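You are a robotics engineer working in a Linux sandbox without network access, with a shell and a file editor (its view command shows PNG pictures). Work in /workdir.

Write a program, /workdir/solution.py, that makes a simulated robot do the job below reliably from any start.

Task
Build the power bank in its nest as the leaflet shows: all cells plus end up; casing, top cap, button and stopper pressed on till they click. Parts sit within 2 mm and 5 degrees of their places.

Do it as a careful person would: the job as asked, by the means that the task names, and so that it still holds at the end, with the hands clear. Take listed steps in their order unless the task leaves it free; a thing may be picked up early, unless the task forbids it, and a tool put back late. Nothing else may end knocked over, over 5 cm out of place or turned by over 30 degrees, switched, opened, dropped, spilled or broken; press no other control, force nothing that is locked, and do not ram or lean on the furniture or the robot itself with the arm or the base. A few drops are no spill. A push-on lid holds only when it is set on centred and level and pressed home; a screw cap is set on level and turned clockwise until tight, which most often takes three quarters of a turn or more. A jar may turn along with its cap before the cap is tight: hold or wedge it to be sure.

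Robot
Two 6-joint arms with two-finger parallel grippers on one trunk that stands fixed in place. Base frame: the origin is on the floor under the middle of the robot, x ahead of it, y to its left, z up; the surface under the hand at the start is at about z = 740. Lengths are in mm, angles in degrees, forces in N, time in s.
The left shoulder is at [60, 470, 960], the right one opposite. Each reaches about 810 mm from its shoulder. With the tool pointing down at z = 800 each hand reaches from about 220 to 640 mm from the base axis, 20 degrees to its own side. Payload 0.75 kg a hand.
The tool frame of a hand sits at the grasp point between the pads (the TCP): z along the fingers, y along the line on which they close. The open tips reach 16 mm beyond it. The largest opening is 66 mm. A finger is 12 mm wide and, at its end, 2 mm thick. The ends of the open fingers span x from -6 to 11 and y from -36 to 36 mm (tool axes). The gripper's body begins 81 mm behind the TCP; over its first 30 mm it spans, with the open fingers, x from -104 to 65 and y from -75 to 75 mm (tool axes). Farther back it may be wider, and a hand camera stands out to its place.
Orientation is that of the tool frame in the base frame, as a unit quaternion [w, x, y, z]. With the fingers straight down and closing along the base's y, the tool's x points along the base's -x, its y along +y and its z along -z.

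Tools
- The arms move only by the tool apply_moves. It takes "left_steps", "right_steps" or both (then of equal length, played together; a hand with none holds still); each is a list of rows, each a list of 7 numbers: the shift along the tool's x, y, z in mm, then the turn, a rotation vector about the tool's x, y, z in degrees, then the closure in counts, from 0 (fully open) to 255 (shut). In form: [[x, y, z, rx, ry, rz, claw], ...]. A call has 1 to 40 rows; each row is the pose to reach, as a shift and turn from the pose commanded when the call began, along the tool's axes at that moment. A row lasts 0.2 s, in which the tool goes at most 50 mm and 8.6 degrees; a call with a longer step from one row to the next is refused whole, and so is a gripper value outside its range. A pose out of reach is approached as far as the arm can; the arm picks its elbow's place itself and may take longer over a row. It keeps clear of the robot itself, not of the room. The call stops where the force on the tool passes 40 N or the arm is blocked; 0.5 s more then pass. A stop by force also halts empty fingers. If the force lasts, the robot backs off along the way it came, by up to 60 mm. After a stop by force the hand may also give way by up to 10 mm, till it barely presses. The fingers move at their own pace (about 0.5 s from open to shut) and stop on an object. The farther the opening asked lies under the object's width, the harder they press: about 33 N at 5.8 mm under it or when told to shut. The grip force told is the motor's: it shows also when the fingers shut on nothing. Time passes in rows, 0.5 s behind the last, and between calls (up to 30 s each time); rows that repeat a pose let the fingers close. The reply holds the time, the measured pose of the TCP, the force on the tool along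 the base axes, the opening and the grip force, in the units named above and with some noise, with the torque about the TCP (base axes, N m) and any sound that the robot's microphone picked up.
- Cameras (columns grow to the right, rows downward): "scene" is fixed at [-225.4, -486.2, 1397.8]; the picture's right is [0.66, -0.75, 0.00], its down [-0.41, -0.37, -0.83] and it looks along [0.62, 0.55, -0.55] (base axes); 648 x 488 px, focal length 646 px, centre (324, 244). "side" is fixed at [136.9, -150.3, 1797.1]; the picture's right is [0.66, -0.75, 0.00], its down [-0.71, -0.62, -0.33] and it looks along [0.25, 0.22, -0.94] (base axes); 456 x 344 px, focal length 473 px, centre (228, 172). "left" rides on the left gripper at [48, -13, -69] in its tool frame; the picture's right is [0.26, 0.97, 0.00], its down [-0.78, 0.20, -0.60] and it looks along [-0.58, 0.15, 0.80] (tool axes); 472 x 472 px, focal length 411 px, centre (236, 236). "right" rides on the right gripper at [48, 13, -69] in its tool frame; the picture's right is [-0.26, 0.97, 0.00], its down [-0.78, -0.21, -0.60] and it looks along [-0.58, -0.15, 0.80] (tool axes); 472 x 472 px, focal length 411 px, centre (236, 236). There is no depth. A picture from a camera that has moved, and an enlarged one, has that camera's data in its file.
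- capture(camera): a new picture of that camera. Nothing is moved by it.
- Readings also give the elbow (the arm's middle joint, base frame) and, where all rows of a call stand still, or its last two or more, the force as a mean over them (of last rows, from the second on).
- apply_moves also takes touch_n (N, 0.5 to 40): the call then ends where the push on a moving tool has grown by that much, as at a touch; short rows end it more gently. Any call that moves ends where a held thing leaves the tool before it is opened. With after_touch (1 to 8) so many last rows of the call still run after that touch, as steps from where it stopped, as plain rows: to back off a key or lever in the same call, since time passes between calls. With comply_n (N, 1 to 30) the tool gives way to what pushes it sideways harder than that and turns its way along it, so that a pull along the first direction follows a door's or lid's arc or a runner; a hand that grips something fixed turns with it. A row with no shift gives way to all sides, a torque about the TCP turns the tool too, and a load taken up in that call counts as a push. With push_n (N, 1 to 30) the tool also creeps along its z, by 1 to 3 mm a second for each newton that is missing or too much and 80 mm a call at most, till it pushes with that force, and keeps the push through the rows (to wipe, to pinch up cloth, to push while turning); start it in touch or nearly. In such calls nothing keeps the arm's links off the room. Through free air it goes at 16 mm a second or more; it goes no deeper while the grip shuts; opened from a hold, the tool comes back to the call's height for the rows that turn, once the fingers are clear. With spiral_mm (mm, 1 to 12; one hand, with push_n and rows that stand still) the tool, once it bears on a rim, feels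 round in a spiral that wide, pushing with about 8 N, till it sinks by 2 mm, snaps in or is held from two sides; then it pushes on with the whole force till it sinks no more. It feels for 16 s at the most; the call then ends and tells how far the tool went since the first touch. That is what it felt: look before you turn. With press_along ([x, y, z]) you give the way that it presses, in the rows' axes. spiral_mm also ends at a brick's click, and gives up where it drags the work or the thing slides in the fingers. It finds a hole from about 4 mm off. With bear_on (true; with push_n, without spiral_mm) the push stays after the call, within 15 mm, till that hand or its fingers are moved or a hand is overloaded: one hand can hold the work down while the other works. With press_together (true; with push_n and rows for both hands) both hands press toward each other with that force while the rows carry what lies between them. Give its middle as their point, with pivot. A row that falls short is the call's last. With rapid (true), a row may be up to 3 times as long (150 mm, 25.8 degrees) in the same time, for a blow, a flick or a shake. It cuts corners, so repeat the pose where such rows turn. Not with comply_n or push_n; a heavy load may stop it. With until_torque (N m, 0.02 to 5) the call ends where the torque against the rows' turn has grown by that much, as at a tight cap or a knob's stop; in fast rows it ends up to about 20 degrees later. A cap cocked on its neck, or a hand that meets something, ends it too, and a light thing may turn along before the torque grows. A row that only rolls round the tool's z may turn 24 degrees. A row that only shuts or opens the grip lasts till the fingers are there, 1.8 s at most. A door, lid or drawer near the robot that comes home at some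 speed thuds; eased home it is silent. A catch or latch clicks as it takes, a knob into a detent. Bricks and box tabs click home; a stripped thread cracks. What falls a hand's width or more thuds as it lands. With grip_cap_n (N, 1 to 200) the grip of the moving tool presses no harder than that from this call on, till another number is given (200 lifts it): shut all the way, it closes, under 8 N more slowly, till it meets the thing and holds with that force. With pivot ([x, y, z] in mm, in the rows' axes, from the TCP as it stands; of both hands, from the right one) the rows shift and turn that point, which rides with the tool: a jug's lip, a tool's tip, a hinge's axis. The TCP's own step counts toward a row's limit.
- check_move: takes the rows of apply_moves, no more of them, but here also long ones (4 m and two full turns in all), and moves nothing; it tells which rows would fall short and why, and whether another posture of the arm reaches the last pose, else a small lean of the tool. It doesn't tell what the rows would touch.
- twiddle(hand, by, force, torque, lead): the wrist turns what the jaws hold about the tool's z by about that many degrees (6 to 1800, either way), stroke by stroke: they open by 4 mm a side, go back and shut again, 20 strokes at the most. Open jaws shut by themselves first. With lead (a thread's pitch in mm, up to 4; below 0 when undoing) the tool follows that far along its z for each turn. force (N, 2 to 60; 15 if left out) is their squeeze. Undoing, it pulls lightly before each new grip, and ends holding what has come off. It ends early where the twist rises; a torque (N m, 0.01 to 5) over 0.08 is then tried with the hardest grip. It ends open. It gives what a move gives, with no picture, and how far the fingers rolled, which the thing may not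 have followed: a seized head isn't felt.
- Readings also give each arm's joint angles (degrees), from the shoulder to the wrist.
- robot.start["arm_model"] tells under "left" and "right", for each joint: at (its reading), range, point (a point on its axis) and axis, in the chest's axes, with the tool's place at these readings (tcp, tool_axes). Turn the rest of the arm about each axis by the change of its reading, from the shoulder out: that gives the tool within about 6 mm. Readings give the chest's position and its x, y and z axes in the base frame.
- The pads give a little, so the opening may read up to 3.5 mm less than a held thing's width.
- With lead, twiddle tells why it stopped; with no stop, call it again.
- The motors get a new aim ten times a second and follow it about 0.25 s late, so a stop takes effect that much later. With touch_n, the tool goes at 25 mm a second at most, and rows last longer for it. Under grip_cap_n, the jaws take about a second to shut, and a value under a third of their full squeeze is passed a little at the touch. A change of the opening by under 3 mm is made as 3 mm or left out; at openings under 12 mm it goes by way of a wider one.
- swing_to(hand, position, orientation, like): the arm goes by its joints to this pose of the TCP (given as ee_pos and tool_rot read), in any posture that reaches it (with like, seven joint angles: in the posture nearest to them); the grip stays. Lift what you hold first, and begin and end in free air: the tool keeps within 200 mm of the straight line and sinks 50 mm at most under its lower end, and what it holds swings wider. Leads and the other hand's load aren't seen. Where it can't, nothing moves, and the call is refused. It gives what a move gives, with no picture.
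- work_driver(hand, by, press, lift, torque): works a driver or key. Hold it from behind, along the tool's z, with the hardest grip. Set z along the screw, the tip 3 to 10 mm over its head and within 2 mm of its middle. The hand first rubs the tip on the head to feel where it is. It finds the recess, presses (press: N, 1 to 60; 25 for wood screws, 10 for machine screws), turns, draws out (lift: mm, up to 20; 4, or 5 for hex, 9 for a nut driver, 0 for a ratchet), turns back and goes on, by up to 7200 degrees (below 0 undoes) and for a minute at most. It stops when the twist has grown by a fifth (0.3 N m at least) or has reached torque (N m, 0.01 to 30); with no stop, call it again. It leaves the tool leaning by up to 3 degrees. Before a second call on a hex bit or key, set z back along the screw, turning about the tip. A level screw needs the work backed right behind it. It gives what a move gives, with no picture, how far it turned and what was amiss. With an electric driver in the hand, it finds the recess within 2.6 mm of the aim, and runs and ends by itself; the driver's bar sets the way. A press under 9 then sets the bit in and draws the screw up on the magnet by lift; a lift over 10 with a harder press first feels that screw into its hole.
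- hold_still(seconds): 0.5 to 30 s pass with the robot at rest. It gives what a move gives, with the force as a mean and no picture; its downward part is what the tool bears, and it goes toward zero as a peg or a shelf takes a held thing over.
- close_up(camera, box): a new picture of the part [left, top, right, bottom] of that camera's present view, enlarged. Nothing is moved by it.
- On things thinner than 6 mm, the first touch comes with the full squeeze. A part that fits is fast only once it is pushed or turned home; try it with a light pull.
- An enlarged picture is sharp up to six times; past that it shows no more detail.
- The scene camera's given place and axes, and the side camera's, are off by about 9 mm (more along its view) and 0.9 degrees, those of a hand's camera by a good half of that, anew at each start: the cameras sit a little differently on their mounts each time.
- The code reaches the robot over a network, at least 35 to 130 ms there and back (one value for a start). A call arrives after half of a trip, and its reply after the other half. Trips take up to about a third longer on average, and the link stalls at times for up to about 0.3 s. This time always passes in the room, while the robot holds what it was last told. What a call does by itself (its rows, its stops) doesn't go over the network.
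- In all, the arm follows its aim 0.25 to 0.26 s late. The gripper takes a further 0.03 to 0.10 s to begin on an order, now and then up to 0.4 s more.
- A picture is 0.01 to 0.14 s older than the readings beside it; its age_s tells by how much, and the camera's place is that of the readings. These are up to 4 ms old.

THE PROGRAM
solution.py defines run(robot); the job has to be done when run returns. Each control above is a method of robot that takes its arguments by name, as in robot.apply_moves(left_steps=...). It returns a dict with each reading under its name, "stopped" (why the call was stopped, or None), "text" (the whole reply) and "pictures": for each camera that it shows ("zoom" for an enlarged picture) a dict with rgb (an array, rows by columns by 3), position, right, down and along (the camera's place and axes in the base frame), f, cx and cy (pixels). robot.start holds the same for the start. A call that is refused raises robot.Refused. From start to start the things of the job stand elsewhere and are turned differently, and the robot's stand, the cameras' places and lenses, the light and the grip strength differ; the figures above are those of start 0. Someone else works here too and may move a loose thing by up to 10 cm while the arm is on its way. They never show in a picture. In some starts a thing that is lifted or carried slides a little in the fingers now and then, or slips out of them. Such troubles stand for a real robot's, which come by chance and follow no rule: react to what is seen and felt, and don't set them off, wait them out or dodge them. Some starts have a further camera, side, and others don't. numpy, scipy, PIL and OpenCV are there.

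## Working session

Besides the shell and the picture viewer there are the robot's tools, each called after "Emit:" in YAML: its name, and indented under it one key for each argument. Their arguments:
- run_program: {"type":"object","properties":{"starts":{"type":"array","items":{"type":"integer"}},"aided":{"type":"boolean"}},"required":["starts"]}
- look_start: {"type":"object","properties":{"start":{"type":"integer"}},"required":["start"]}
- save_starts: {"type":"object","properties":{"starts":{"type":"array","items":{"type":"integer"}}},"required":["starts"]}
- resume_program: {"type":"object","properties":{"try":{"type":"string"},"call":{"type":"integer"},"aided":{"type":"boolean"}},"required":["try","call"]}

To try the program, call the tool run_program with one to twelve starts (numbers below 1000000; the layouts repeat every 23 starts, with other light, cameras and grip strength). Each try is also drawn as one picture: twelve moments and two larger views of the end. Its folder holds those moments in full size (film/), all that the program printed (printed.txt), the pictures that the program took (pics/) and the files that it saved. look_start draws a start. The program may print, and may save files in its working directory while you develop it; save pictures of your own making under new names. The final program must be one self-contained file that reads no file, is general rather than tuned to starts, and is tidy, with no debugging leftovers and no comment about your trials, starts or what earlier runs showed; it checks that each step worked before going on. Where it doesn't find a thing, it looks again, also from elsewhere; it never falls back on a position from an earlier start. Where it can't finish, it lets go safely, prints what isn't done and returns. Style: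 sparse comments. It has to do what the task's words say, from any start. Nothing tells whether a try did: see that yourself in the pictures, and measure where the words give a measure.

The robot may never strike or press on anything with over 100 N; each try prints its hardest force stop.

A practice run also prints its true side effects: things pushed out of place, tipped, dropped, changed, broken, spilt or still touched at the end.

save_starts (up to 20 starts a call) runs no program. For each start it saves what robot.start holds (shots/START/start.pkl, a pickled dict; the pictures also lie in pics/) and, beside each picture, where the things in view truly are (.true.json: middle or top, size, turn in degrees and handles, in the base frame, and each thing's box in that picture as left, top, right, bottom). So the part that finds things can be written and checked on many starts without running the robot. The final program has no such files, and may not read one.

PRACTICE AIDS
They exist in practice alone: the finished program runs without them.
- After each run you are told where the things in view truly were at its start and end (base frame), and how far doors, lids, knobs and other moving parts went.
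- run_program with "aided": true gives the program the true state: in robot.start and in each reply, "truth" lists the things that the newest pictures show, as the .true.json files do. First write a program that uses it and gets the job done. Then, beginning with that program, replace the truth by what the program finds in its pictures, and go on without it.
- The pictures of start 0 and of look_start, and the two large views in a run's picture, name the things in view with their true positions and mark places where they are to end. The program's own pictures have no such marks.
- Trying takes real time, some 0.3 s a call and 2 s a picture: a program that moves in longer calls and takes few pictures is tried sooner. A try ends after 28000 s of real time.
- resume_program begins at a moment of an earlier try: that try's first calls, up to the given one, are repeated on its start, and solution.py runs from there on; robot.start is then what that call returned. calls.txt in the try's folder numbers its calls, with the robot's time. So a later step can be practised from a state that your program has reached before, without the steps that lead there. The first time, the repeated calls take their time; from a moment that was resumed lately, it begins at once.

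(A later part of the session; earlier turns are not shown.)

```bash
cd /workdir && cat src/l_work.py && cat dev/x11.py
```

```text
class Step:
    """A step of the leaflet: the part, what it goes on, its seat there, how far over that it first can touch, and its play.

    A part that cannot be held all the way in goes in at a slope, one end first.
    """

    def __init__(self, kind, base, seat, entry, play, slope=0, clicks=False):
        self.kind, self.base, self.seat, self.entry, self.play = kind, base, pose(seat), entry, play
        self.slope, self.clicks = slope, clicks


STEPS = [
    Step('bottom cap', 'nest', (0, 0, 0), 8.7, (0.5, 1.0)),
    Step('green plate', 'bottom cap', (0, 0, 4), 7, (1.0, 0.25), slope=9),
    Step('black holder', 'bottom cap', (0, 0, 6), 5, (0.35, 0.3)),
    *[Step('cell', 'black holder', (k * PITCH, 0, 0.6), 11.4, (0.7, 0.7)) for k in range(-2, 3)],
    Step('orange holder', 'black holder', (0, 0, 57.6), 8, (0.7, 0.7)),
    Step('red plate', 'orange holder', (0, 0, 10.25), 4.75, (0.4, 0.4)),
    Step('board', 'orange holder', (0, 0, 12.35), 2.65, (0.4, 0.35)),
    Step('casing', 'bottom cap', (0, 0, 4), 82.7, (0.6, 0.6), clicks=True),
    Step('top cap', 'casing', (0, 0, 76.8), 5.8, (0.35, 0.35), clicks=True),
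    Step('button', 'top cap', (32, 0, 5.15), 4.9, (0.5, 0.5), clicks=True),
    Step('stopper', 'top cap', (-28, 0, 4.8), 5.3, (0.5, 0.5), clicks=True),
]
# Thin plates roll out of a hard grip.
GRIP_FORCES = {'green plate': 5, 'red plate': 5, 'board': 5}


def sloped(kind, T, slope):
    """The pose T with one end raised, the other still on its level."""
    return T @ pose(abs(np.sin(np.radians(slope))) * SHAPES[kind].hi[0] * EZ, about(1, slope))


def backed(T, distance, aside=0.0):
    return T @ pose((0, aside, -distance))


def unspun(kind, T, like):
    """T, for a round part turned about its axis to be most like the other pose."""
    return pose(T[:3, 3], turn_onto(like[:3, 2], T[:3, 2]) @ like[:3, :3]) if kind in KINDS and KINDS[kind].is_round else T


class Leg:
    """One carry of a part: by which arm and grasp, and the ways in which it is taken and put down."""

    def __init__(self, thing, arms, source, target, choice):
        grasps = grasps_of(thing.kind)
        self.arm, self.grasp, self.opening = arms[choice // len(grasps)], grasps[choice % len(grasps)], source.opening[choice]
        start, skew = source.ways[source.way[choice]]
        self.hold = inv(thing.T) @ skewed(start @ self.grasp.T, *skew)
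        self.end = target.ways[target.way[choice]][0] @ inv(start) @ thing.T
        self.release = target.opening[choice]


class Builder(Table):

    def part(self, kind):
        return next(thing for thing in [self.nest] + self.built if thing.kind == kind)

    def seat(self, step):
        return self.part(step.base).T @ step.seat

    def route(self, thing, step):
        """The cost of the best way for a thing to its seat, and the first leg of it."""
        grasps, heights = grasps_of(thing.kind), self.heights([thing])
        room = Room(heights, heights if thing.kind == 'cell' else self.heights([thing], built=False))
        start = Station(twins_of(thing.kind, thing.T))
        goal = Station([sloped(thing.kind, T, slope) for T in twins_of(thing.kind, self.seat(step)) for slope in {step.slope, -step.slope}])
        rate_stations(self.arms, grasps, [start, goal], room)
        goal.cost[~np.tile([grasp.last for grasp in grasps], 2)] = np.inf
        cost, legs = cheapest_route(start, [], goal)
        if cost > 6.5:
            radius = norm((thing.mesh.hi - thing.mesh.lo)[[0, 2]]) / 2 + 6
            stops = stations_at(thing.kind, free_spots(heights, self.area, radius, (self.nest.T[0, 3] - 130, 0)))
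            if stops:
                rate_stations(self.arms, grasps, stops, room)
                cost, legs = cheapest_route(start, stops, goal)
        if not legs:
            return np.inf, None
        leg = Leg(thing, self.arms, *legs[0])
        leg.last = len(legs) == 1
        return cost, leg

    def refit(self, thing, shots, cov, T=None):
        T = thing.T if T is None else T
        hands = [body for arm in self.arms if any(shot.arm is not arm for shot in shots) for body in arm.fingers()]
        fit = fit_part(shots, thing.mesh, T, cov, self.around(thing.middle(), [thing]) + hands)
        fit.T = unspun(thing.kind, fit.T, T)
        return fit

    def look_over(self, arm, thing, hold):
        """Takes the arm to where it sees the whole thing, near to where it will grip it."""
        room, X = self.room(), box_of(*thing.body())
        is_long = thing.mesh.hi[0] > 45
        shifts = itertools.product((45, 60, 30) if is_long else (0, 20, -15), (0, 20, -20) if is_long else (40, -40, 25, -25), (-55, -80))
        T = reachable(arm, shifted(thing.T @ hold @ pose(list(shifts)), 15 * EZ))
        for share in (0.85, 0.45):
            q = self.viewpoints(arm, T, X, room, share)
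            if not len(q):
                q = self.viewpoints(arm, orbit(arm, thing.middle(), (140, 240), (0, 45)), X, room, share)
                q = q[np.argsort(np.abs(q - arm.joints(thing.T @ hold)).max(1))]
            if len(q):
                arm.opening = 66
                return self.travel(arm, q[0], room)
        raise Trouble('the %s cannot be looked at' % thing.kind)

    def pick(self, thing, leg):
        arm, rig = leg.arm, self.rig
        self.look_over(arm, thing, leg.hold)
        shots = [rig.shot(arm)]
        thing.T = self.refit(thing, shots, spread((3, 3, 1.5), (1, 1, 3))).T
        near = reachable(arm, backed(thing.T @ leg.hold, 24))
        if norm(gap(near, arm.tool())[3:]) < 10:
            rig.line(arm, near, 18, wait=1)
        else:
            self.travel(arm, arm.joints(near), self.room([thing]))
        shots.append(rig.shot(arm))
        thing.T = self.refit(thing, shots, spread(1, (0.5, 0.5, 1))).T
        goal = thing.T @ leg.hold
        rig.grip(arm, leg.opening)
        rig.line(arm, backed(goal, 1), 6)
        rig.steer(arm, goal, TIP[None], (1.5, 1.0, 0.6), 8, levelled(goal, 0)[:3, :3])
        taken = inv(arm.tool()) @ thing.T
        rig.grip(arm, 0, grip_cap_n=GRIP_FORCES.get(thing.kind, 200))
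        arm.load, arm.grasp = thing, taken
        self.loose.remove(thing)
        rig.line(arm, shifted(arm.tool(), 30 * EZ), 10)

    def sight_load(self, arm, shots, cov):
        thing = arm.load
        thing.T = arm.tool() @ arm.grasp
        fit = self.refit(thing, shots, cov)
        thing.T, arm.grasp = fit.T, inv(arm.tool()) @ fit.T
        return fit

    def watch(self, worker, X):
        """Brings the other arm to where it sees the points X from the front."""
        arm, room = self.other(worker), self.room()
        low = Room(self.heights(), np.minimum(self.heights(), X[:, 2].min() - 1))
        front = np.degrees(np.arctan2(self.nest.T[1, 1], self.nest.T[0, 1]))
        q = self.viewpoints(arm, orbit(arm, X.mean(0), (210, 380), (42, 64), (front - 60, front + 60), 12000), X, low, 0.85)
        q = np.r_[q, self.viewpoints(arm, arm.tool()[None], X, low, 0.85)]
        q = q[between_arms(arm, q, worker) > 55]
        sight = X.mean(0) - (arm.tool(q) @ arm.lens())[:, :3, 3]
        cost = (norm(sight) / 150 + (np.degrees(np.arcsin(unit(sight * (1, 1, 0)) @ self.nest.T[:3, 0])) / 35) ** 2
                + ((angle(sight, -EZ) - 54) / 14) ** 2 + np.minimum(np.abs(q - arm.q).max(1), 40) / 60 + strain(q) / 3)
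        for best in q[np.argsort(cost)[:12]]:
            if np.abs(best - arm.q).max() < 0.01:
                return arm
            path = self.rig.course(arm, best, room)
            if between_arms(arm, path, worker).min() > 30:
                arm.opening = 66
                self.rig.follow({arm: path}, wait=1)
                return arm
        raise Trouble('the nest cannot be watched')

    def side_shot(self, arm, X, base):
        """The watching arm's picture of the points X, placed by how it shows the base."""
        shot = self.rig.shot(arm, X)
        fit = self.refit(base, [shot], spread(1.2, 0.3))
        shot.T = base.T @ inv(fit.T) @ shot.T
        return shot

    def hover(self, step, leg):
        """Brings the load over its seat, and sees from above and from the front how the two lie."""
        arm, rig, base = leg.arm, self.rig, self.part(step.base)
        relative = inv(base.T) @ leg.end
        over = shifted(base.T @ relative, (step.entry + 7) * EZ) @ inv(arm.grasp)
        self.travel(arm, arm.joints(reachable(arm, shifted(over, 14 * EZ + 34 * self.nest.T[:3, 1]))))
        shot = rig.shot(arm)
        self.sight_load(arm, [shot], spread(1, (1, 1, 2)))
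        base.T = self.refit(base, [shot], spread((1.5, 1.0, 0.4), (0.3, 0.3, 1.0))).T
        over = shifted(base.T @ relative, (step.entry + 7) * EZ)
        rig.line(arm, shifted(over, 10 * EZ) @ inv(arm.grasp), 12)
        rig.line(arm, over @ inv(arm.grasp), 5)
        self.X = X = np.r_[box_of(*base.body()), box_of(arm.load.mesh, over)]
        watcher = self.watch(arm, X)
        own = rig.shot(arm)
        self.sight_load(arm, [own, self.side_shot(watcher, X, base)], spread(1, 1))
        return base.T @ relative

    def put_down(self, leg):
        """Sets the load on the table, to be taken again in another way."""
        arm, rig, thing = leg.arm, self.rig, leg.arm.load
        self.travel(arm, arm.joints(reachable(arm, shifted(leg.end, 25 * EZ) @ inv(arm.grasp))))
        self.sight_load(arm, [rig.shot(arm)], spread(1.5, 3))
        rig.line(arm, shifted(leg.end, 4 * EZ) @ inv(arm.grasp), 8)
        rig.line(arm, shifted(leg.end, -2 * EZ) @ inv(arm.grasp), 2.5, free=False)
        self.let_go(arm, leg.release)
        thing.T = leg.end
        self.loose.append(thing)

    def let_go(self, arm, opening):
        self.rig.grip(arm, opening)
        arm.load = None
        self.rig.line(arm, reachable(arm, backed(arm.tool(), 40)), 10)
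def place(job,step,leg):
    arm,rig=leg.arm,job.rig; thing=arm.load; base=job.part(step.base)
    end=job.hover(step,leg); W=job.other(arm); seat=min(twins_of(thing.kind,job.seat(step)),key=lambda T:norm(gap(T,end)[3:]))
    C=corners(thing.mesh); C=C[apply(end,C)[:,2]<apply(end,C)[:,2].min()+2]; lowend=unit((apply(end,C).mean(0)-end[:3,3])*(1,1,0))*(step.slope>0)
    at=lambda h,x=0: shifted(end,h*EZ+x*lowend)@inv(arm.grasp)
    def rep(t): X=apply(inv(seat)@arm.tool()@arm.grasp,corners(thing.mesh))-corners(thing.mesh); say(t,'off',X.mean(0),'corners z',X[:,2],'y',X[[0,2],1]); return X
    ax=job.nest.T[:3,:3]
    for attempt in range(4):
        pts=apply(arm.grasp,C)
        rig.line(arm,at(step.entry+3,-2),6)
        ok=rig.steer(arm,at(step.entry+1.7,-2),pts,(*step.play,1.2),14,ax); rep('steered %s'%ok)
        low=max(-Room.over(job.heights(),at(0),opened(FINGER_ENDS,arm.width)),0); say('release at',low)
        if step.slope:
            for h in np.linspace(step.entry-.5,low+1,4): rig.steer(arm,at(h,-2),pts,(1,.25,.6),2,ax); rep('step')
            rig.steer(arm,at(low+.5,.5),pts,(.5,.5,.7),4,ax)
        else: rig.line(arm,at(low-1.5),2.5 if step.entry<20 else 6,free=False)
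        rep('down')
        job.sight_load(arm,[rig.shot(arm),job.side_shot(W,job.X,base)],spread(1,2)); X=rep('seen')
        top=X[:,2].min() if step.slope else X[:,2].max()
        if top<min(step.entry-1,max(low+1.5,5)) or step.clicks: break
    if step.clicks:
        for f in (12,20,30):
            r=rig.take(rig.robot.apply_moves(**{arm.name+'_steps':arm.rows(np.repeat(arm.aim[None],6,0)).tolist()},push_n=f,press_along=(arm.tool()[:3,:3].T@-EZ).tolist())); arm.aim=arm.q+arm.sag
            rep('pushed %d'%f)
            if 'click' in r['text']: break
    job.let_go(arm,leg.release); thing.T=seat; job.built.append(thing)
    f=job.refit(thing,[rig.shot(arm),job.side_shot(W,job.X,base)],spread(2,(.2,.2,2))); thing.T=f.T; say('RESULT',thing.kind,gap(f.T,seat),(inv(base.T)@f.T)[:3,3])
def go(job,first):
    for k,step in list(enumerate(STEPS))[first:]:
        for n in range(3):
            for t in job.loose:
                if t.kind in('button','stopper') and t.T[2,2]<-.9: t.T=resting(t.mesh,UPRIGHT@levelled(t.T,0)[:3,:3],*t.middle()[:2],job.fixed[cell_of(t.middle())])
            (c,leg),thing=min(((job.route(t,step),t) for t in job.loose if t.kind==step.kind),key=lambda x:x[0][0])
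            say('==',step.kind,'cost',c,leg.arm.name,'last',leg.last,'grasp',leg.grasp.T[:3,3],leg.grasp.T[:3,2],leg.opening,leg.release)
            job.pick(thing,leg); save(job,'h%d_%d'%(k,n))
            if leg.last: break
            job.put_down(leg)
        place(job,step,leg); save(job,'s%d'%(k+1))
def run(robot):
    _guard(1500); robot=Spy(robot); job=Builder(robot)
    job.survey(); save(job,'s0')
    for t in job.loose:
        if t.kind=='casing': t.T=max((t.T@centred(t.mesh)@pose(R=R)@inv(centred(t.mesh)) for R in KINDS['casing'].twins),key=lambda X:-X[2,1]+X[2,2]+X[0,1]*.1)
        say(t.kind,told(t.T,t.mesh))
    go(job,0)
```

```bash
cd /workdir && cat src/a_head.py src/c_parts.py src/e_kin.py src/f_arm.py
```

```text
"""Builds the power bank in its nest with two arms, guided by the hand cameras.

Lengths are in mm, angles in degrees unless named otherwise; poses are 4x4 matrices.
"""
import functools
import itertools
import re

import cv2
import numpy as np
from scipy.spatial.transform import Rotation

cv2.setNumThreads(1)

TABLE = 740.0
EX, EY, EZ = np.eye(3)
DOWN = np.diag([-1.0, 1.0, -1.0])


class Trouble(Exception):
    """A step that did not work out."""


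# ---------------------------------------------------------------- geometry

def norm(v):
    return np.linalg.norm(v, axis=-1)


def unit(v):
    v = np.asarray(v, float)
    return v / np.maximum(norm(v), 1e-12)[..., None]


def rot(v):
    return Rotation.from_rotvec(np.array(v, float), degrees=True).as_matrix()


def rotvec(R):
    return Rotation.from_matrix(R).as_rotvec(degrees=True)


def about(axis, degrees):
    a = np.radians(degrees)
    i, j = (axis + 1) % 3, (axis + 2) % 3
    R = np.zeros(np.shape(a) + (3, 3))
    R[..., axis, axis] = 1
    R[..., i, i] = R[..., j, j] = np.cos(a)
    R[..., j, i], R[..., i, j] = np.sin(a), -np.sin(a)
    return R


def angle(a, b):
    return np.degrees(np.arccos(np.clip(np.sum(unit(a) * unit(b), -1), -1, 1)))


def turn_onto(a, b):
    """The smallest rotation that takes direction a to direction b."""
    axis = np.cross(a, b)
    if norm(axis) < 1e-9:
        axis = np.cross(a, EX if abs(unit(a)[0]) < 0.9 else EY)
    return rot(unit(axis) * angle(a, b))


def pose(p=(0, 0, 0), R=np.eye(3)):
    p, R = np.asarray(p, float), np.asarray(R, float)
    T = np.zeros(np.broadcast_shapes(p.shape[:-1], R.shape[:-2]) + (4, 4))
    T[..., :3, :3], T[..., :3, 3], T[..., 3, 3] = R, p, 1
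    return T


def inv(T):
    Rt = np.swapaxes(T[..., :3, :3], -1, -2)
    return pose(-(Rt @ T[..., :3, 3:])[..., 0], Rt)


def apply(T, X):
    return np.asarray(X, float) @ np.swapaxes(T[..., :3, :3], -1, -2) + (T[:3, 3] if T.ndim == 2 else T[..., None, :3, 3])


def shifted(T, d):
    return pose(T[..., :3, 3] + np.asarray(d, float), T[..., :3, :3])


def nudged(T, d):
    """T shifted by d[:3] and turned about its own origin by d[3:], both in base axes."""
    return pose(T[:3, 3] + d[:3], rot(d[3:]) @ T[:3, :3])


def gap(A, B):
    """The nudge that takes B to A."""
    return np.r_[A[:3, 3] - B[:3, 3], rotvec(A[:3, :3] @ B[:3, :3].T)]


def spread(shift, turn, axes=np.eye(3)):
    """Covariance of a nudge from its standard deviations along the given axes."""
    C = np.zeros((6, 6))
    C[:3, :3] = axes @ np.diag(np.square(shift) * np.ones(3)) @ axes.T
    C[3:, 3:] = axes @ np.diag(np.square(turn) * np.ones(3)) @ axes.T
    return C


# ---------------------------------------------------------------- the parts
# Each part's origin is the middle of its underside, with x along its length.

CORNERS = list(itertools.product((-1, 1), repeat=2))
PITCH = 20.45


def nest_shape():
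    faces = block(155.5, 63.5, -10, -4, 'base', radius=5) + block(117.4, 38.8, -4, 0, 'white')
    for sx, sy in CORNERS:
        faces += loft([circle(7.1, z, sx * 71, sy * 25, 16) for z in (-4, -3.3)], 'silver')
        faces += block(17.1, 3, 0, 8.7, 'white', sx * 50.15, sy * 17.9) + block(3, 15.4, 0, 8.7, 'white', sx * 57.2, sy * 8.7)
    for sx, paint in ((1, 'green'), (-1, 'yellow')):
        faces += patch(outline(44.3, 8.3, -3.9, 0, sx * 30, -25.9), paint)
    return faces


def bottom_shape():
    return loft([outline(*loop) for loop in (
        (109, 27.6, 0, 3), (110, 28.6, 0.5, 3.5), (110, 28.6, 4, 3.5), (106.8, 25, 4, 1.5), (106.8, 25, 11, 1.5),
        (104.4, 22.6, 11, 0.1), (104.4, 22.6, 4, 0.1))], 'black')


def green_shape():
    faces = block(103.45, 21.66, 0, 2, 'pcb')
    for k in range(-2, 3):
        faces += loft([circle(12.9, z, k * PITCH) for z in (2, 2.6)], 'silver')
    return faces


def bored(length, width, height, bore, paint):
    faces = loft([outline(length, width, z) for z in (0, height)], paint, ends=False)
    for k in range(-2, 3):
        x = k * PITCH
        x0, x1 = -length / 2 if k == -2 else x - PITCH / 2, length / 2 if k == 2 else x + PITCH / 2
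        faces += loft([square_round(x0, x1, width, height, x), circle(bore, height, x), circle(bore, 0, x),
                       square_round(x0, x1, width, 0, x)], paint, ends=False)
    return faces


def cell_shape():
    body = loft([circle(d, z, n=32) for d, z in ((15, 0), (18, 1.5), (18, 62.9), (15, 64.4))], 'purple')
    return body + patch(circle(14.95, 64.45), 'white') + loft([circle(7.9, z) for z in (64.4, 65)], 'silver')


def orange_shape():
    faces = bored(103.2, 21.7, 8.85, 19.6, 'orange')
    faces += loft([outline(*loop) for loop in ((103.2, 21.7, 8.85), (103.2, 21.7, 10.25), (96.9, 11.6, 10.25),
                                               (96.9, 11.6, 8.85), (103.2, 21.7, 8.85))], 'orange', ends=False)
    for sx, sy in CORNERS:
        faces += block(7.5, 1.1, 10.25, 15, 'orange', sx * 47.85, sy * 10.3)
        faces += block(1.1, 7.2, 10.25, 15, 'orange', sx * 51.05, sy * 7.25)
    return faces


def board_shape():
    return (block(99.6, 18.3, 0, 1.3, 'blue') + block(13.8, 6.35, 1.3, 10.7, 'silver', -28)
            + patch(outline(12, 4.55, 10.75, 0, -28), 'hole') + block(9, 3.8, 1.3, 10.6, 'silver', -2, radius=1.85)
            + block(10, 10, 1.3, 6.2, 'ink', 13, radius=2) + block(6, 6, 1.3, 5, 'silver', 32)
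            + loft([circle(3.5, z, 32, n=12) for z in (5, 11)], 'hole'))


def casing_shape():
    loops = [outline(110, 28.4, z, 2, steps=2) for z in (0, 82)] + [outline(107.85, 26.25, z, 0.9, steps=2) for z in (82, 0)]
    return loft(loops + loops[:1], 'grey', ends=False)


def top_shape():
    faces = loft([outline(*loop) for loop in ((106.9, 24.9, 0, 1.5), (106.9, 24.9, 5.2, 1.5), (110.5, 29, 5.2, 3.5),
                                              (110.5, 29, 9.5, 3.5), (109.5, 28, 10, 3))], 'black')
    for x, length, width, radius in ((-28, 14.7, 7.4, 1), (32, 8.75, 8.75, 1), (-2, 10.8, 5.1, 2.5)):
        faces += loft([outline(length, width, 10.05, radius, x),
                       outline(length - 2.8, width - 2.8, 10.05, max(radius - 1.4, 0.05), x)], 'silver', ends=False)
    for x in (9, 13, 17, 21):
        faces += patch(circle(2, 10.05, x, n=8), 'silver')
    return faces


def button_shape():
    return loft([circle(d, z) for d, z in ((3.2, 0), (5.75, 1.3), (5.75, 4.85), (11.8, 4.85), (12.8, 5.35), (12.8, 11.5),
                                           (11.8, 12))], 'green')


def stopper_shape():
    return (loft([outline(9.2, 1.7, 0), outline(11.8, 4.3, 1.3), outline(11.8, 4.3, 5.2)], 'yellow')
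            + loft([outline(*loop) for loop in ((16.1, 9.1, 5.2, 2.5), (17.1, 10.1, 5.7, 3), (17.1, 10.1, 11.5, 3),
                                                (16.1, 9.1, 12, 2.5))], 'yellow'))


def cell_mat_shape():
    faces = block(205, 290, 0, 6, 'white', radius=6)
    for k in range(-2, 3):
        faces += loft([outline(size, size, z, 0, 40 * k, 122) for size, z in ((26, 6), (26, 20), (21, 20), (21, 6))], 'white')
    return faces + block(20, 13, 6, 11, 'white', -35, -114) + block(13, 13, 6, 11, 'white', 35, -114)


def leaflet_shape():
    return loft([outline(440, 193, 0, 0, 0, 86.5), outline(440, 10, 265, 0, 0, 130)], 'white')


# Cuts through a finger in the tool frame: z, the span in x, and its inner and outer face from the pad.
FINGER_SECTIONS = np.array([(-57, -17, 24, 6, 25), (-50, -25, 32, 5.6, 25), (-40, -24, 32, 4.8, 24.5),
                            (-33, -19.5, 24, 4.2, 23), (-27, -16.4, 18, 3.7, 21), (16, -1.5, 8.6, 0, 1.2)])


def finger_shape(side):
    return loft([outline(x1 - x0, outer - inner, z, 0, (x0 + x1) / 2, side * (outer + inner) / 2)
                 for z, x0, x1, inner, outer in FINGER_SECTIONS], 'finger')


SHAPES = {name: Mesh(faces) for name, faces in {
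    'nest': nest_shape(), 'bottom cap': bottom_shape(), 'green plate': green_shape(),
    'black holder': bored(103.4, 21.7, 12, 20, 'black'), 'cell': cell_shape(), 'orange holder': orange_shape(),
    'red plate': block(99.35, 18, 0, 2, 'red') + patch(outline(90, 5.3, 2.1), 'silver'), 'board': board_shape(),
    'casing': casing_shape(), 'top cap': top_shape(), 'stopper': stopper_shape(), 'button': button_shape(),
    'cell mat': cell_mat_shape(), 'narrow mat': block(150, 290, 0, 6, 'white', radius=6), 'leaflet': leaflet_shape(),
    'box': block(154, 110, 0, 95, 'white', 0, 45), 'riser': block(84, 8, -7, -0.5, 'white'),
}.items()}
FINGERS = {side: Mesh(finger_shape(side)) for side in (-1, 1)}

UPRIGHT, OVER, ON_SIDE = np.eye(3), about(0, 180), about(0, 90)
HALF_TURN = about(2, 180)


class Kind:
    """A kind of part: its colour, the ways it can lie (with how likely each is), and what turns leave it the same."""

    def __init__(self, colour, rests=(), twins=(HALF_TURN,), count=1, is_round=False):
        self.colour, self.rests, self.count, self.is_round = colour, [(UPRIGHT, 1.0), *rests], count, is_round
        self.twins = [UPRIGHT, *twins]


KINDS = {
    'bottom cap': Kind('black'), 'green plate': Kind('green'), 'black holder': Kind('black'),
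    'cell': Kind('purple', [(OVER, 0.9), (ON_SIDE, 1.0), (about(0, 45), 0.9)], (), 5, True),
    'orange holder': Kind('orange'), 'red plate': Kind('red'), 'board': Kind('blue', twins=()),
    'casing': Kind('grey', [(ON_SIDE, 1.0)], (HALF_TURN, OVER, OVER @ HALF_TURN)), 'top cap': Kind('black', twins=()),
    'stopper': Kind('yellow', [(OVER, 1.0), (ON_SIDE, 0.95), (about(0, 62), 0.95)]),
    'button': Kind('green', [(OVER, 1.0), (ON_SIDE, 0.95), (about(0, 55), 0.95)], (), 1, True),
}

# ---------------------------------------------------------------- arm kinematics

UPPER, UPPER_LEAN, FOREARM, HAND = 305.9, 11.25, 300.0, 199.7
FLANGE = np.array([[0.0, 0, 1], [0, 1, 0], [-1, 0, 0]])
LOWER_LIMIT = np.array([-100.0, -60, 8, -170, 12, -171])
UPPER_LIMIT = np.array([100.0, 68.5, 165, 170, 122, 171])


def chain(shoulder, q):
    """Tool pose, and a point and the axis of each joint, for joint angles q (..., 6)."""
    q = np.moveaxis(np.asarray(q, float), -1, 0)
    base = about(2, q[0])
    elbow = shoulder + UPPER * (base @ about(1, q[1] + UPPER_LEAN))[..., 2]
    fore = base @ about(1, q[1] + q[2] - 90)
    wrist = elbow + FOREARM * fore[..., 0]
    rolled = fore @ about(0, q[3])
    R = rolled @ about(1, q[4]) @ about(0, q[5]) @ FLANGE
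    points = np.stack(np.broadcast_arrays(shoulder, shoulder, elbow, wrist, wrist, wrist), -2)
    axes = np.stack([base[..., 2], base[..., 1], base[..., 1], fore[..., 0], rolled[..., 1], R[..., 2]], -2)
    return pose(wrist + HAND * R[..., 2], R), points, axes


def solve_joints(shoulder, T):
    """Joint angles for tool poses T (..., 4, 4), elbow up; nan where the arm is too short."""
    w = T[..., :3, 3] - HAND * T[..., :3, 2] - shoulder
    r = norm(w)
    with np.errstate(invalid='ignore'):
        lift = np.degrees(np.arccos((UPPER ** 2 + r ** 2 - FOREARM ** 2) / (2 * UPPER * r)))
        bend = np.degrees(np.arccos((r ** 2 - UPPER ** 2 - FOREARM ** 2) / (2 * UPPER * FOREARM)))
    q0 = np.degrees(np.arctan2(w[..., 1], w[..., 0]))
    q1 = np.degrees(np.arccos(w[..., 2] / r)) - lift - UPPER_LEAN
    q2 = bend + UPPER_LEAN
    M = np.swapaxes(about(2, q0) @ about(1, q1 + q2 - 90), -1, -2) @ T[..., :3, :3] @ FLANGE.T
    wrist = np.degrees([np.arctan2(M[..., 1, 0], -M[..., 2, 0]), np.arccos(np.clip(M[..., 0, 0], -1, 1)),
                        np.arctan2(M[..., 0, 1], M[..., 0, 2])])
    return np.stack([q0, q1, q2, *wrist], -1)



def twists(points, axes, X):
    """Columns: the nudge of a body at X per degree of turn about each axis."""
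    return np.swapaxes(np.concatenate([np.cross(axes, X[..., None, :] - points) * np.pi / 180, axes], -1), -1, -2)


ERROR_SIZES = np.repeat((2.0, 5.0, 0.5, 6.0, 0.7), (6, 3, 3, 3, 3))
CLAW_WIDTHS, CLAW_COUNTS = (0, 12.1, 18.9, 27.1, 35, 49.9, 66), (255, 210, 180, 150, 120, 60, 0)
# A joint comes to rest at its aim less SAG, and short of that by SLACK in the direction it went.
SAG = np.array([0.0, -0.45, 0.05, 0.0, -0.1, 0.0])
SLACK = np.array([0.15, 1.2, 0.4, 0.18, 0.3, 0.18])


class Arm:
    """One arm: its readings, its aim, and the errors that lie between the readings and the truth."""

    def __init__(self, name, start):
        self.name, self.side = name, 1 if name == 'left' else -1
        self.shoulder = np.array([60.0, 470.0 * self.side, 960.0])
        self.error = np.zeros(18)  # joint offsets, nudge of the shoulder, nudge of the camera on its mount
        self.doubt, self.balance = np.diag(ERROR_SIZES ** 2), np.ones(3)
        self.read(start)
        self.aim, self.sag, self.opening = self.q.copy(), SAG.copy(), self.width
        self.load = self.grasp = None  # the thing held, and its pose in the tool frame
        self.camera = View(start['pictures'][name])
        self.mount = inv(chain(self.shoulder, self.q)[0]) @ self.camera.T

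    def read(self, reply):
        if self.name + '_tool_rot' not in reply:
            return
        w, x, y, z = reply[self.name + '_tool_rot']
        told = pose(reply[self.name + '_ee_pos'], Rotation.from_quat([x, y, z, w]).as_matrix())
        q = np.array(reply[self.name + '_joint angles'])[[0, 1, 3, 4, 5, 6]] * np.where([1, 0, 0, 1, 0, 1], -self.side, 1)
        T, points, axes = chain(self.shoulder, q)
        J = twists(points, axes, T[:3, 3])
        weighted = J.T / np.repeat((0.08, 0.05), 3) ** 2
        self.q = q + np.linalg.solve(weighted @ J + np.eye(6) / 0.04 ** 2, weighted @ gap(told, T))
        self.width = reply[self.name + '_grip_width']
        self.force = np.array(reply.get(self.name + '_mean force', reply[self.name + '_contact_force']), float)

    def stand(self):
        return pose(self.shoulder + self.error[6:9], rot(self.error[9:12]))

    def tool(self, q=None):
        return self.stand() @ chain(np.zeros(3), (self.q if q is None else q) + self.error[:6])[0]

    def lens(self):
        return self.mount @ pose(self.error[12:15], rot(self.error[15:]))

    def joints(self, T):
        return solve_joints(np.zeros(3), inv(self.stand()) @ T) - self.error[:6]

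    def sway(self, q, X):
        """How the camera's errors nudge a body at X that is fixed to it: (..., 6, 18)."""
        T, points, axes = chain(np.zeros(3), q + self.error[:6])
        B = self.stand()
        camera = B @ T @ self.lens()
        eye, shift = np.swapaxes(camera[..., :3, :3], -1, -2), np.broadcast_to(np.eye(6, 3), X.shape[:-1] + (6, 3))
        return np.concatenate([twists(apply(B, points), axes @ B[:3, :3].T, X), shift,
                               twists(B[:3, 3], np.broadcast_to(np.eye(3), eye.shape), X),
                               shift @ camera[..., :3, :3], twists(camera[..., None, :3, 3], eye, X)], -1)

    def fingers(self):
        return [(mesh, self.tool() @ pose((0, side * self.width / 2, 0))) for side, mesh in FINGERS.items()]

    def lead(self, path):
        """Aims that take the joints along the path in spite of their sag and friction."""
        aims, last, ahead = [], self.q, self.aim - self.q
        for q in path:
            step = q - last
            ahead = ahead + (self.sag + SLACK * np.sign(step) - ahead) * np.minimum(np.abs(step) / 0.08, 1)
            aims.append(q + ahead)
            last = q
        return np.array(aims)

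    def rows(self, aims):
        D = inv(chain(self.shoulder, self.aim)[0]) @ chain(self.shoulder, aims)[0]
        return np.c_[D[:, :3, 3], rotvec(D[:, :3, :3]), np.full(len(D), np.interp(self.opening, CLAW_WIDTHS, CLAW_COUNTS))]


def subdivided(q0, stops, pace):
    """Joint angles row by row through the stops, at most pace mm (and a sixth as many degrees) a row."""
    path = []
    for q in stops:
        T = chain(np.zeros(3), np.linspace(q0, q, 9))[0]
        D = inv(T[:-1]) @ T[1:]
        size = max(8 * norm(D[:, :3, 3]).max(), 48 * norm(rotvec(D[:, :3, :3])).max(), 5 * np.abs(q - q0).max())
        path += list(np.linspace(q0, q, int(size / pace) + 2)[1:])
        q0 = q


def within_limits(q0, aims):
    """The aims, with more put in where a step is too long for one row."""
    rows = []
    for q in aims:
        D = inv(chain(np.zeros(3), q0)[0]) @ chain(np.zeros(3), q)[0]
        count = int(max(norm(D[:3, 3]) / 48, norm(rotvec(D[:3, :3])) / 8.3)) + 1
        rows += list(np.linspace(q0, q, count + 1)[1:])
        q0 = q
    return np.array(rows)
```

```bash
cd /workdir && cat src/i_plan.py src/j_rig.py
```

```text
# ---------------------------------------------------------------- grasps and room for the hand

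REACH = 596.0
TIP = np.array([3.5, 0.0, 16.0])


def box_points(x, y, z, pitch):
    axes = [np.linspace(lo, hi, int(np.ceil((hi - lo) / pitch)) + 1) for lo, hi in (x, y, z)]
    X = np.array(list(itertools.product(*axes)))
    return X[((X == X.min(0)) | (X == X.max(0))).any(1)]


def finger_points(depths, pitch):
    points = []
    for z in depths:
        x0, x1, inner, outer = (np.interp(z, FINGER_SECTIONS[:, 0], column) for column in FINGER_SECTIONS.T[1:])
        points += [box_points((x0, x1), side, (z, z), pitch) for side in ((inner, outer), (-outer - 1e-3, -inner - 1e-3))]
    return np.concatenate(points)


FINGER_ENDS, FINGER_ROOTS = finger_points((16, 11, 5, -2, -10, -19), 7), finger_points((-30, -44, -57), 20)
HAND_BODY = np.concatenate([box_points(*box, 22) for box in (
    ((-22, 35), (-78, 78), (-97, -68)), ((45, 69), (-27, 27), (-89, -67)), ((-112, -55), (-25, 25), (-141, -99)),
    ((-33, 33), (-33, 33), (-210, -120)))])


# Balls (centre and radius, in the tool frame) that hold the hand; the forearm's are added between elbow and wrist.
HAND_BALLS = np.array([(3, -30, 0, 22), (3, 30, 0, 22), (3, -38, -38, 32), (3, 38, -38, 32), (6, -55, -83, 38), (6, 55, -83, 38),
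                       (6, 0, -90, 42), (57, 0, -78, 30), (-83, 0, -120, 44), (0, 0, -150, 50)], float)
BALL_RADII = np.r_[HAND_BALLS[:, 3], np.full(6, 58.0)]


def balls(arm, q):
    T, points, _ = chain(arm.shoulder, q)
    share = np.linspace(0, 1, 6)[:, None]
    return np.concatenate([apply(T, HAND_BALLS[:, :3]), points[..., 2:3, :] * share + points[..., 3:4, :] * (1 - share)], -2)


def between_arms(arm, q, other):
    """The room left between an arm at joint angles q and the other arm as it stands."""
    distance = norm(balls(arm, q)[..., None, :] - balls(other, other.q))
    return (distance - BALL_RADII - BALL_RADII[:, None]).min((-1, -2))


def opened(points, opening):
    return points + np.sign(points[:, 1:2] + 1e-6) * EY * opening / 2


def disc(radius):
    return cv2.getStructuringElement(cv2.MORPH_ELLIPSE, (2 * radius + 1,) * 2)


class Room:
    """Height maps of what the hand has to keep off: a tight one for the fingertips, a wide one for the rest."""

    def __init__(self, heights, for_tips=None):
        self.tight = cv2.dilate(heights if for_tips is None else for_tips, disc(1))
        self.wide = cv2.dilate(heights, disc(5))

    @staticmethod
    def over(heights, T, points):
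        X = apply(T.astype(np.float32), points.astype(np.float32))
        return (X[..., 2] - heights[cell_of(X)]).min(-1)

    def for_tips(self, T, opening):
        return self.over(self.tight, T, opened(FINGER_ENDS, opening))

    def for_hand(self, T, opening):
        return self.over(self.wide, T, np.r_[opened(FINGER_ROOTS, opening), HAND_BODY])


def strain(q):
    """A cost for joint angles near the arm's limits; infinite beyond them."""
    reach = np.sqrt(UPPER ** 2 + FOREARM ** 2 + 2 * UPPER * FOREARM * np.cos(np.radians(q[..., 2] - UPPER_LEAN)))
    spare = np.minimum(q - LOWER_LIMIT, UPPER_LIMIT - q)[..., [0, 1, 3, 4, 5]].min(-1)
    cost = (np.maximum(reach - 560, 0) / 36) ** 2 + (np.maximum(20 - spare, 0) / 15) ** 2 + (q[..., 3] / 90) ** 2
    return np.where((reach < REACH) & (spare > 4) & (q[..., 2] < UPPER_LIMIT[2] - 8), cost, np.inf)


class Grasp:
    """The tool's pose T in the part's frame, the width between the fingers, and how little this grasp is liked."""

    def __init__(self, point, R, bite, width, cost, last=True):
        self.T, self.width, self.cost, self.last = pose(point - R @ (TIP - bite * EZ), R), width, cost, last


# The tool points down and closes along y; a lean about y brings the camera over the part if it is positive.
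FACINGS = (DOWN, HALF_TURN @ DOWN)
LEANS = np.arange(-45, 46, 5.0)
# For the long parts: the width, and how far over the underside the fingertips end, in order of liking.
HOLDS = {'bottom cap': (25, (5, 6.5)), 'green plate': (21.7, (-1.8, -3, 0.4)), 'black holder': (21.7, (4, 6.5)),
         'orange holder': (21.7, (2.5, 5)), 'red plate': (18, (-2.5, -4, 0.4)), 'board': (18.3, (-3, -4.5, 0.4)),
         'top cap': (29, (3.5, 5.2)), 'casing': (28.4, (64,))}


@functools.cache
def grasps_of(kind):
    grasps = []
    if kind in HOLDS:
        width, feet = HOLDS[kind]
        for facing, lean, along, (rank, foot) in itertools.product(FACINGS, LEANS, (0, -12, 12, -26, 26, -38, 38), enumerate(feet)):
            point = np.array([along, 0, foot + 5 * abs(np.sin(np.radians(lean)))])
            cost = 0.5 * ((lean - 15) / 35) ** 2 + (along / 22) ** 2 + 0.6 * rank
            grasps.append(Grasp(point, facing @ about(1, lean), 0, width, cost))
    if kind == 'casing':
        # A lying casing is pinched by a short wall, with one finger in its mouth.
        for end, side, facing, (slope, bite) in itertools.product(
                (UPRIGHT, OVER), (-1, 1), FACINGS, ((40, 5.0), (44, 4.2), (49, 3.4), (55, 2.6))):
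            for way in (-1, 1):
                R = end @ about(0, way * slope) @ about(2, 90) @ facing
                point = (0, 0, 41) + end @ (54.5 * side, 7.0 * way, 41 - bite)
                grasps.append(Grasp(point, R, 0, 1.1, (5 - bite) / 2, last=False))
    if kind == 'cell':
        for lean, (height, cost) in itertools.product(np.arange(-135, 136, 7.5), ((48, 0), (56, 0.3), (38, 0.5), (16, 1))):
            grasps.append(Grasp(height * EZ, DOWN @ about(1, lean), 3.5, 18, cost + 0.3 * ((lean - 10) / 45) ** 2 * (abs(lean) < 60)))
    if kind in ('button', 'stopper'):
        ways = [(0, 12.8)] if kind == 'button' else [(0, 10.1), (90, 17.1)]
        for (turn, width), lean, bite in itertools.product(ways, np.arange(-180, 180, 7.5), (2.0, 0.3, -1.2)):
            cost = 0.3 * min(((lean - 10) / 45) ** 2, 1.5) + 0.5 * (2 - bite)
            grasps.append(Grasp(8.6 * EZ, about(2, turn) @ DOWN @ about(1, lean), bite, width, cost))
    return grasps


def twins_of(kind, T):
    """The poses in which a part looks as it does at T and stands the same way up."""
    if not KINDS[kind].is_round:
        return [T @ pose(R=twin) for twin in KINDS[kind].twins if twin[2, 2] > 0 and (kind != 'casing' or twin is UPRIGHT)]
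    if abs(T[2, 2]) > 0.95:
        return list(T @ pose(R=about(2, np.arange(0, 360, 15))))
    level = unit(np.cross(EZ, T[:3, 2]))
    return [pose(T[:3, 3], np.c_[np.cross(y, T[:3, 2]), y, T[:3, 2]]) for y in (level, -level)]


# A part that no square grasp reaches is taken askew (roll, yaw); it lines up with the fingers as they close.
SQUARE = [(0, 0)]
ASKEW = list(itertools.product((0, -7, 7, -14, 14), (0, -15, 15, -28, 28)))
GAPES = (14, 7)


def skewed(T, roll, yaw):
    pinch = apply(T, TIP[None])[..., 0, :]
    turn = rot(yaw * EZ) @ rot((roll * unit(np.cross(T[..., :3, 1], EZ))).reshape(-1, 3)).reshape(T[..., :3, :3].shape)
    R = turn @ T[..., :3, :3]
    return pose(pinch - R @ TIP + abs(roll) / 7 * EZ, R)


def rate_tool(arm, T, widths, room):
    """The cost of gripping that width at each tool pose, and how far the fingers may open there."""
    cost = np.where((T[..., 2, 2] < -0.45) & (np.abs(T[..., 2, 1]) < 0.45), 8 * T[..., 2, 1] ** 2, np.inf)
    opening, live = np.zeros(cost.shape), np.isfinite(cost)
    if live.any():
        cost[live] += strain(arm.joints(T[live]))
    for width in np.unique(widths):
        live = np.isfinite(cost) & (widths == width)
        if not live.any():
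            continue
        at = T[live]
        back = shifted(at, -22 * at[:, :3, 2])
        hand = np.minimum(room.for_hand(at, width + GAPES[0]), room.for_hand(back, width + GAPES[0]))
        extra = np.where((hand > 3) & np.isfinite(strain(arm.joints(back))), np.maximum(14 - hand, 0) / 10, np.inf)
        gape, free = np.zeros(len(at)), np.isfinite(extra)
        free[free] = room.for_tips(at[free], width + 2) > 0.3
        for wide in GAPES[::-1]:
            free[free] = np.minimum(room.for_tips(at[free], width + wide), room.for_tips(back[free], width + wide)) > 0.3
            gape[free] = wide
        cost[live] += extra + np.select([gape == GAPES[0], gape > 0], [0, 0.8], np.inf)
        opening[live] = width + gape
    return cost, opening


class Station:
    """A place where a part is or could be put, given by its equivalent poses."""

    def __init__(self, poses, toll=0.0, skews=SQUARE):
        self.ways, self.toll = list(itertools.product(poses, skews)), toll


def rate_stations(arms, grasps, stations, room):
    """Notes in each station the best of its ways for each choice of arm and grasp, with cost and opening."""
    ways = [way for station in stations for way in station.ways]
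    T = np.array([P for P, _ in ways])[:, None] @ np.array([grasp.T for grasp in grasps])
    widths = np.tile([grasp.width for grasp in grasps], (len(ways), 1)).astype(float)
    toll = np.tile([grasp.cost / 2 for grasp in grasps], (len(ways), 1))
    for k, (_, (roll, yaw)) in enumerate(ways):
        if roll or yaw:
            T[k], widths[k] = skewed(T[k], roll, yaw), widths[k] + abs(yaw) / 2 * (widths[k] > 5)
            toll[k] += 0.5 + (roll / 9) ** 2 + (yaw / 18) ** 2
    cost, opening = (np.concatenate(x, 1) for x in zip(*(rate_tool(arm, T, widths, room) for arm in arms)))
    cost += np.tile(toll, len(arms))
    first = 0
    for station in stations:
        own = cost[first:first + len(station.ways)]
        station.cost, station.way = own.min(0) + station.toll, own.argmin(0)
        station.opening = opening[first + station.way, np.arange(cost.shape[1])]
        first += len(station.ways)


TRANSFER = 2.5


def cheapest_route(start, between, goal, most=4):
    """The cost and the legs (from, to, choice of arm and grasp) of the best way to the goal."""
    stations = [start, *between, goal]
    cost = np.array([station.cost for station in stations])
    total, routes = np.r_[0, np.full(len(stations) - 1, np.inf)], [[] for _ in stations]
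    for _ in range(most):
        holding = total[:-1, None] + cost[:-1]
        arriving = holding.min(0) + cost + TRANSFER
        before = list(routes)
        for k in np.flatnonzero(arriving.min(1) < total - 1e-6):
            choice = arriving[k].argmin()
            source = holding[:, choice].argmin()
            total[k], routes[k] = arriving[k, choice], before[source] + [(stations[source], stations[k], choice)]
    return total[-1], routes[-1]


def free_spots(heights, area, radius, near, most=8):
    """Points (x, y, z) with level ground for that radius all round, the nearest first."""
    kernel = disc(int(radius / GRID))
    level = (cv2.dilate(heights, kernel) - cv2.erode(heights, kernel) < 0.5) & (heights < TABLE + 7)
    level &= cv2.erode(area.astype(np.uint8), kernel) > 0
    cells = np.argwhere(level[::4, ::4]) * 4
    X = np.c_[ORIGIN + GRID * cells, heights[tuple(cells.T)]]
    spots = []
    while len(X) and len(spots) < most:
        spots.append(X[np.argmin(norm(X[:, :2] - near))])
        X = X[norm(X - spots[-1]) > 45 + 12 * len(spots)]
    return spots


def stations_at(kind, spots):
    mesh, stations = SHAPES[kind], []
    rests = [UPRIGHT] + {'casing': [about(0, -90)], 'cell': [ON_SIDE], 'button': [ON_SIDE], 'stopper': [ON_SIDE]}.get(kind, [])
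    for spot, rest in itertools.product(spots, rests):
        period = 360 if rest is not UPRIGHT or kind == 'casing' else 1 if KINDS[kind].is_round else 360 // len(KINDS[kind].twins)
        toll = 1.0 * (rest is UPRIGHT and kind in ('button', 'stopper')) + 0.5 * (rest is not UPRIGHT)
        for yaw in range(0, period, 15):
            stations.append(Station(twins_of(kind, resting(mesh, about(2, yaw) @ rest, *spot)), toll))
    return stations


# ---------------------------------------------------------------- moving the arms

def between(A, B, pace):
    """Poses along the straight line from A to B, at most pace mm apart."""
    d = gap(B, A)
    share = np.linspace(0, 1, int(max(norm(d[:3]), 6 * norm(d[3:])) / pace) + 2)[1:, None]
    return pose(A[:3, 3] + share * d[:3], rot(share * d[3:]) @ A[:3, :3])


def reachable(arm, T):
    """T, drawn toward the shoulder as far as the arm needs."""
    wrist = T[..., :3, 3] - HAND * T[..., :3, 2] - arm.stand()[:3, 3]
    level = wrist * (1, 1, 0)
    most = np.sqrt((REACH + 4) ** 2 - wrist[..., 2] ** 2)
    return shifted(T, -unit(level) * np.maximum(norm(level) - most, 0)[..., None])


# How far a joint typically ends from where it is sent in a small step.
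JITTER = np.array([0.08, 0.2, 0.2, 0.12, 0.14, 0.12])
JOINT_SETS = np.array(list(itertools.product((0, 1), repeat=6))[1:])


class Rig:
    def __init__(self, robot):
        self.robot = robot
        self.arms = [Arm(name, robot.start) for name in ('left', 'right')]

    def take(self, reply):
        for arm in self.arms:
            arm.read(reply)
        return reply

    def send(self, aims, **options):
        """Plays joint aims, given row by row for one or both arms. False if the robot stopped them."""
        aims = {arm: within_limits(arm.aim, rows) for arm, rows in aims.items()}
        count = max(map(len, aims.values()))
        for first in range(0, count, 40):
            part = {arm: rows[np.minimum(np.arange(first, min(first + 40, count)), len(rows) - 1)] for arm, rows in aims.items()}
            steps = {arm.name + '_steps': arm.rows(rows).tolist() for arm, rows in part.items()}
            self.reply = self.take(self.robot.apply_moves(**steps, **options))
            for arm, rows in part.items():
                arm.aim = arm.q + arm.sag if self.reply['stopped'] else rows[-1]
            if self.reply['stopped']:
                return False
        return True

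    def follow(self, paths, wait=0, free=True):
        """Takes the arms along joint paths; in free air this also teaches how much each joint sags."""
        if not all(np.isfinite(path).all() for path in paths.values()):
            raise Trouble('out of reach')
        before = {arm: arm.q for arm in paths}
        aims = {arm: arm.lead(np.r_[path, np.repeat(path[-1:], wait, 0)]) for arm, path in paths.items()}
        if not self.send(aims):
            raise Trouble('the arm was stopped: %s' % self.reply['stopped'])
        for arm, path in paths.items():
            last = path[-1] - np.r_[[before[arm]], path][max(len(path) - 2, 0)]
            sure = free & (np.abs(last) > 0.4) & ((arm.q - before[arm]) * last != 0)
            arm.sag += 0.5 * np.clip(arm.aim - arm.q - SLACK * np.sign(last) - arm.sag, -1.5, 1.5) * sure

    def line(self, arm, T, pace=12, wait=0, free=True):
        self.follow({arm: arm.joints(reachable(arm, between(arm.tool(), T, pace)))}, wait, free)

    def grip(self, arm, opening, **options):
        arm.opening = np.clip(opening, 0, 66)
        self.send({arm: arm.aim[None]}, **options)

    def shot(self, arm, X=None):
        """A picture by the arm's camera, enlarged to show the points X if they are given."""
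        if X is None:
            return Shot(self.take(self.robot.capture(camera=arm.name))['pictures'][arm.name], arm)
        u = arm.camera.pixels(apply(inv(arm.tool() @ arm.lens()), X))
        side = int(np.clip(np.ptp(u, axis=0).max() + 20, 90, arm.camera.size.min()))
        corner = np.clip((u.min(0) + u.max(0) - side) / 2, 0, arm.camera.size - side).astype(int)
        reply = self.take(self.robot.close_up(camera=arm.name, box=[*corner.tolist(), *(corner + side).tolist()]))
        return Shot(reply['pictures']['zoom'], arm)

    def steer(self, arm, goal, points, tolerance, tries, axes=np.eye(3)):
        """Corrects the tool till the points it carries are that near, along the axes, to where they would be at the goal."""
        for attempt in range(tries + 1):
            X = apply(arm.tool(), points)
            off = ((apply(goal, points) - X) @ axes / tolerance).ravel()
            if np.abs(off).max() < 1 + attempt / tries / 2:
                return True
            if attempt == tries:
                return False
            _, pivots, hinges = chain(np.zeros(3), arm.q + arm.error[:6])
            J = twists(apply(arm.stand(), pivots), np.broadcast_to(hinges, (len(X), 6, 3)), X)[:, :3]
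            J = ((axes / tolerance).T @ J).reshape(-1, 6)
            # Every joint that moves adds its own error, so as few as will do are used.
            some = J * JOINT_SETS[:, None]
            steps = np.linalg.solve(np.swapaxes(some, 1, 2) @ some + np.eye(6), (off @ some)[..., None])[..., 0]
            left = np.sum((off - steps @ J.T) ** 2, 1) + JOINT_SETS @ (JITTER * norm(J.T)) ** 2
            step = steps[np.argmin(left)]
            ahead = arm.aim - arm.q - arm.sag
            pulling = (ahead * step > 0) & (np.abs(ahead) > 0.5 * SLACK)
            if not self.send({arm: (arm.q + arm.sag + step + np.where(pulling, ahead, SLACK * np.sign(step)))[None]}):
                raise Trouble(self.reply['stopped'])

    def course(self, arm, goal, room):
        """Joint angles row by row to the goal: up, across and down, as low as the room allows."""
        ends = [arm.tool(), arm.tool(goal)]
        points = [opened(FINGER_ENDS[::3], max(arm.width, arm.opening)), opened(FINGER_ROOTS, arm.width), HAND_BODY]
        if arm.load:
            points.append(apply(arm.grasp, box_points(*zip(arm.load.mesh.lo, arm.load.mesh.hi), 15)))
        points = np.concatenate(points)
        ways = []
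        for T, q in zip(ends, (arm.q, goal)):
            inward = unit((arm.shoulder - T[:3, 3]) * (1, 1, 0))
            ways.append([(0, q[None])])
            for rise, back in itertools.product((20, 40, 70, 110, 170), (0, 50, 130)):
                up = shifted(T, min(rise, 40) * EZ)
                steps = np.r_[between(T, up, 20), between(up, shifted(T, rise * EZ + back * inward), 35)[int(rise <= 40 and not back):]]
                steps = arm.joints(reachable(arm, steps))
                if np.all((steps > LOWER_LIMIT) & (steps < UPPER_LIMIT)):
                    ways[-1].append((rise + back, np.r_[[q], steps]))
        best = -np.inf, None
        for (_, out), (_, home) in sorted(itertools.product(*ways), key=lambda pair: pair[0][0] + pair[1][0]):
            path = np.r_[out, subdivided(out[-1], [home[-1]], 42), home[::-1][1:]]
            T = arm.tool(np.linspace(path[:-1], path[1:], 4, axis=1)[:, :3].reshape(-1, 6))
            T = np.r_[T, ends[1:]]
            gone = np.r_[0, np.cumsum(norm(np.diff(T[:, :3, 3], axis=0)))]
            clear = room.over(room.wide, T, points)
            spare = (clear - np.minimum(32, np.minimum(clear[0] + 0.7 * gone, clear[-1] + 0.7 * (gone[-1] - gone)))).min()
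            if spare > best[0]:
                best = spare, path[1:]
            if spare > -2:
                break
        if best[0] < -22:
            raise Trouble('no way for the arm')
        return best[1]
```

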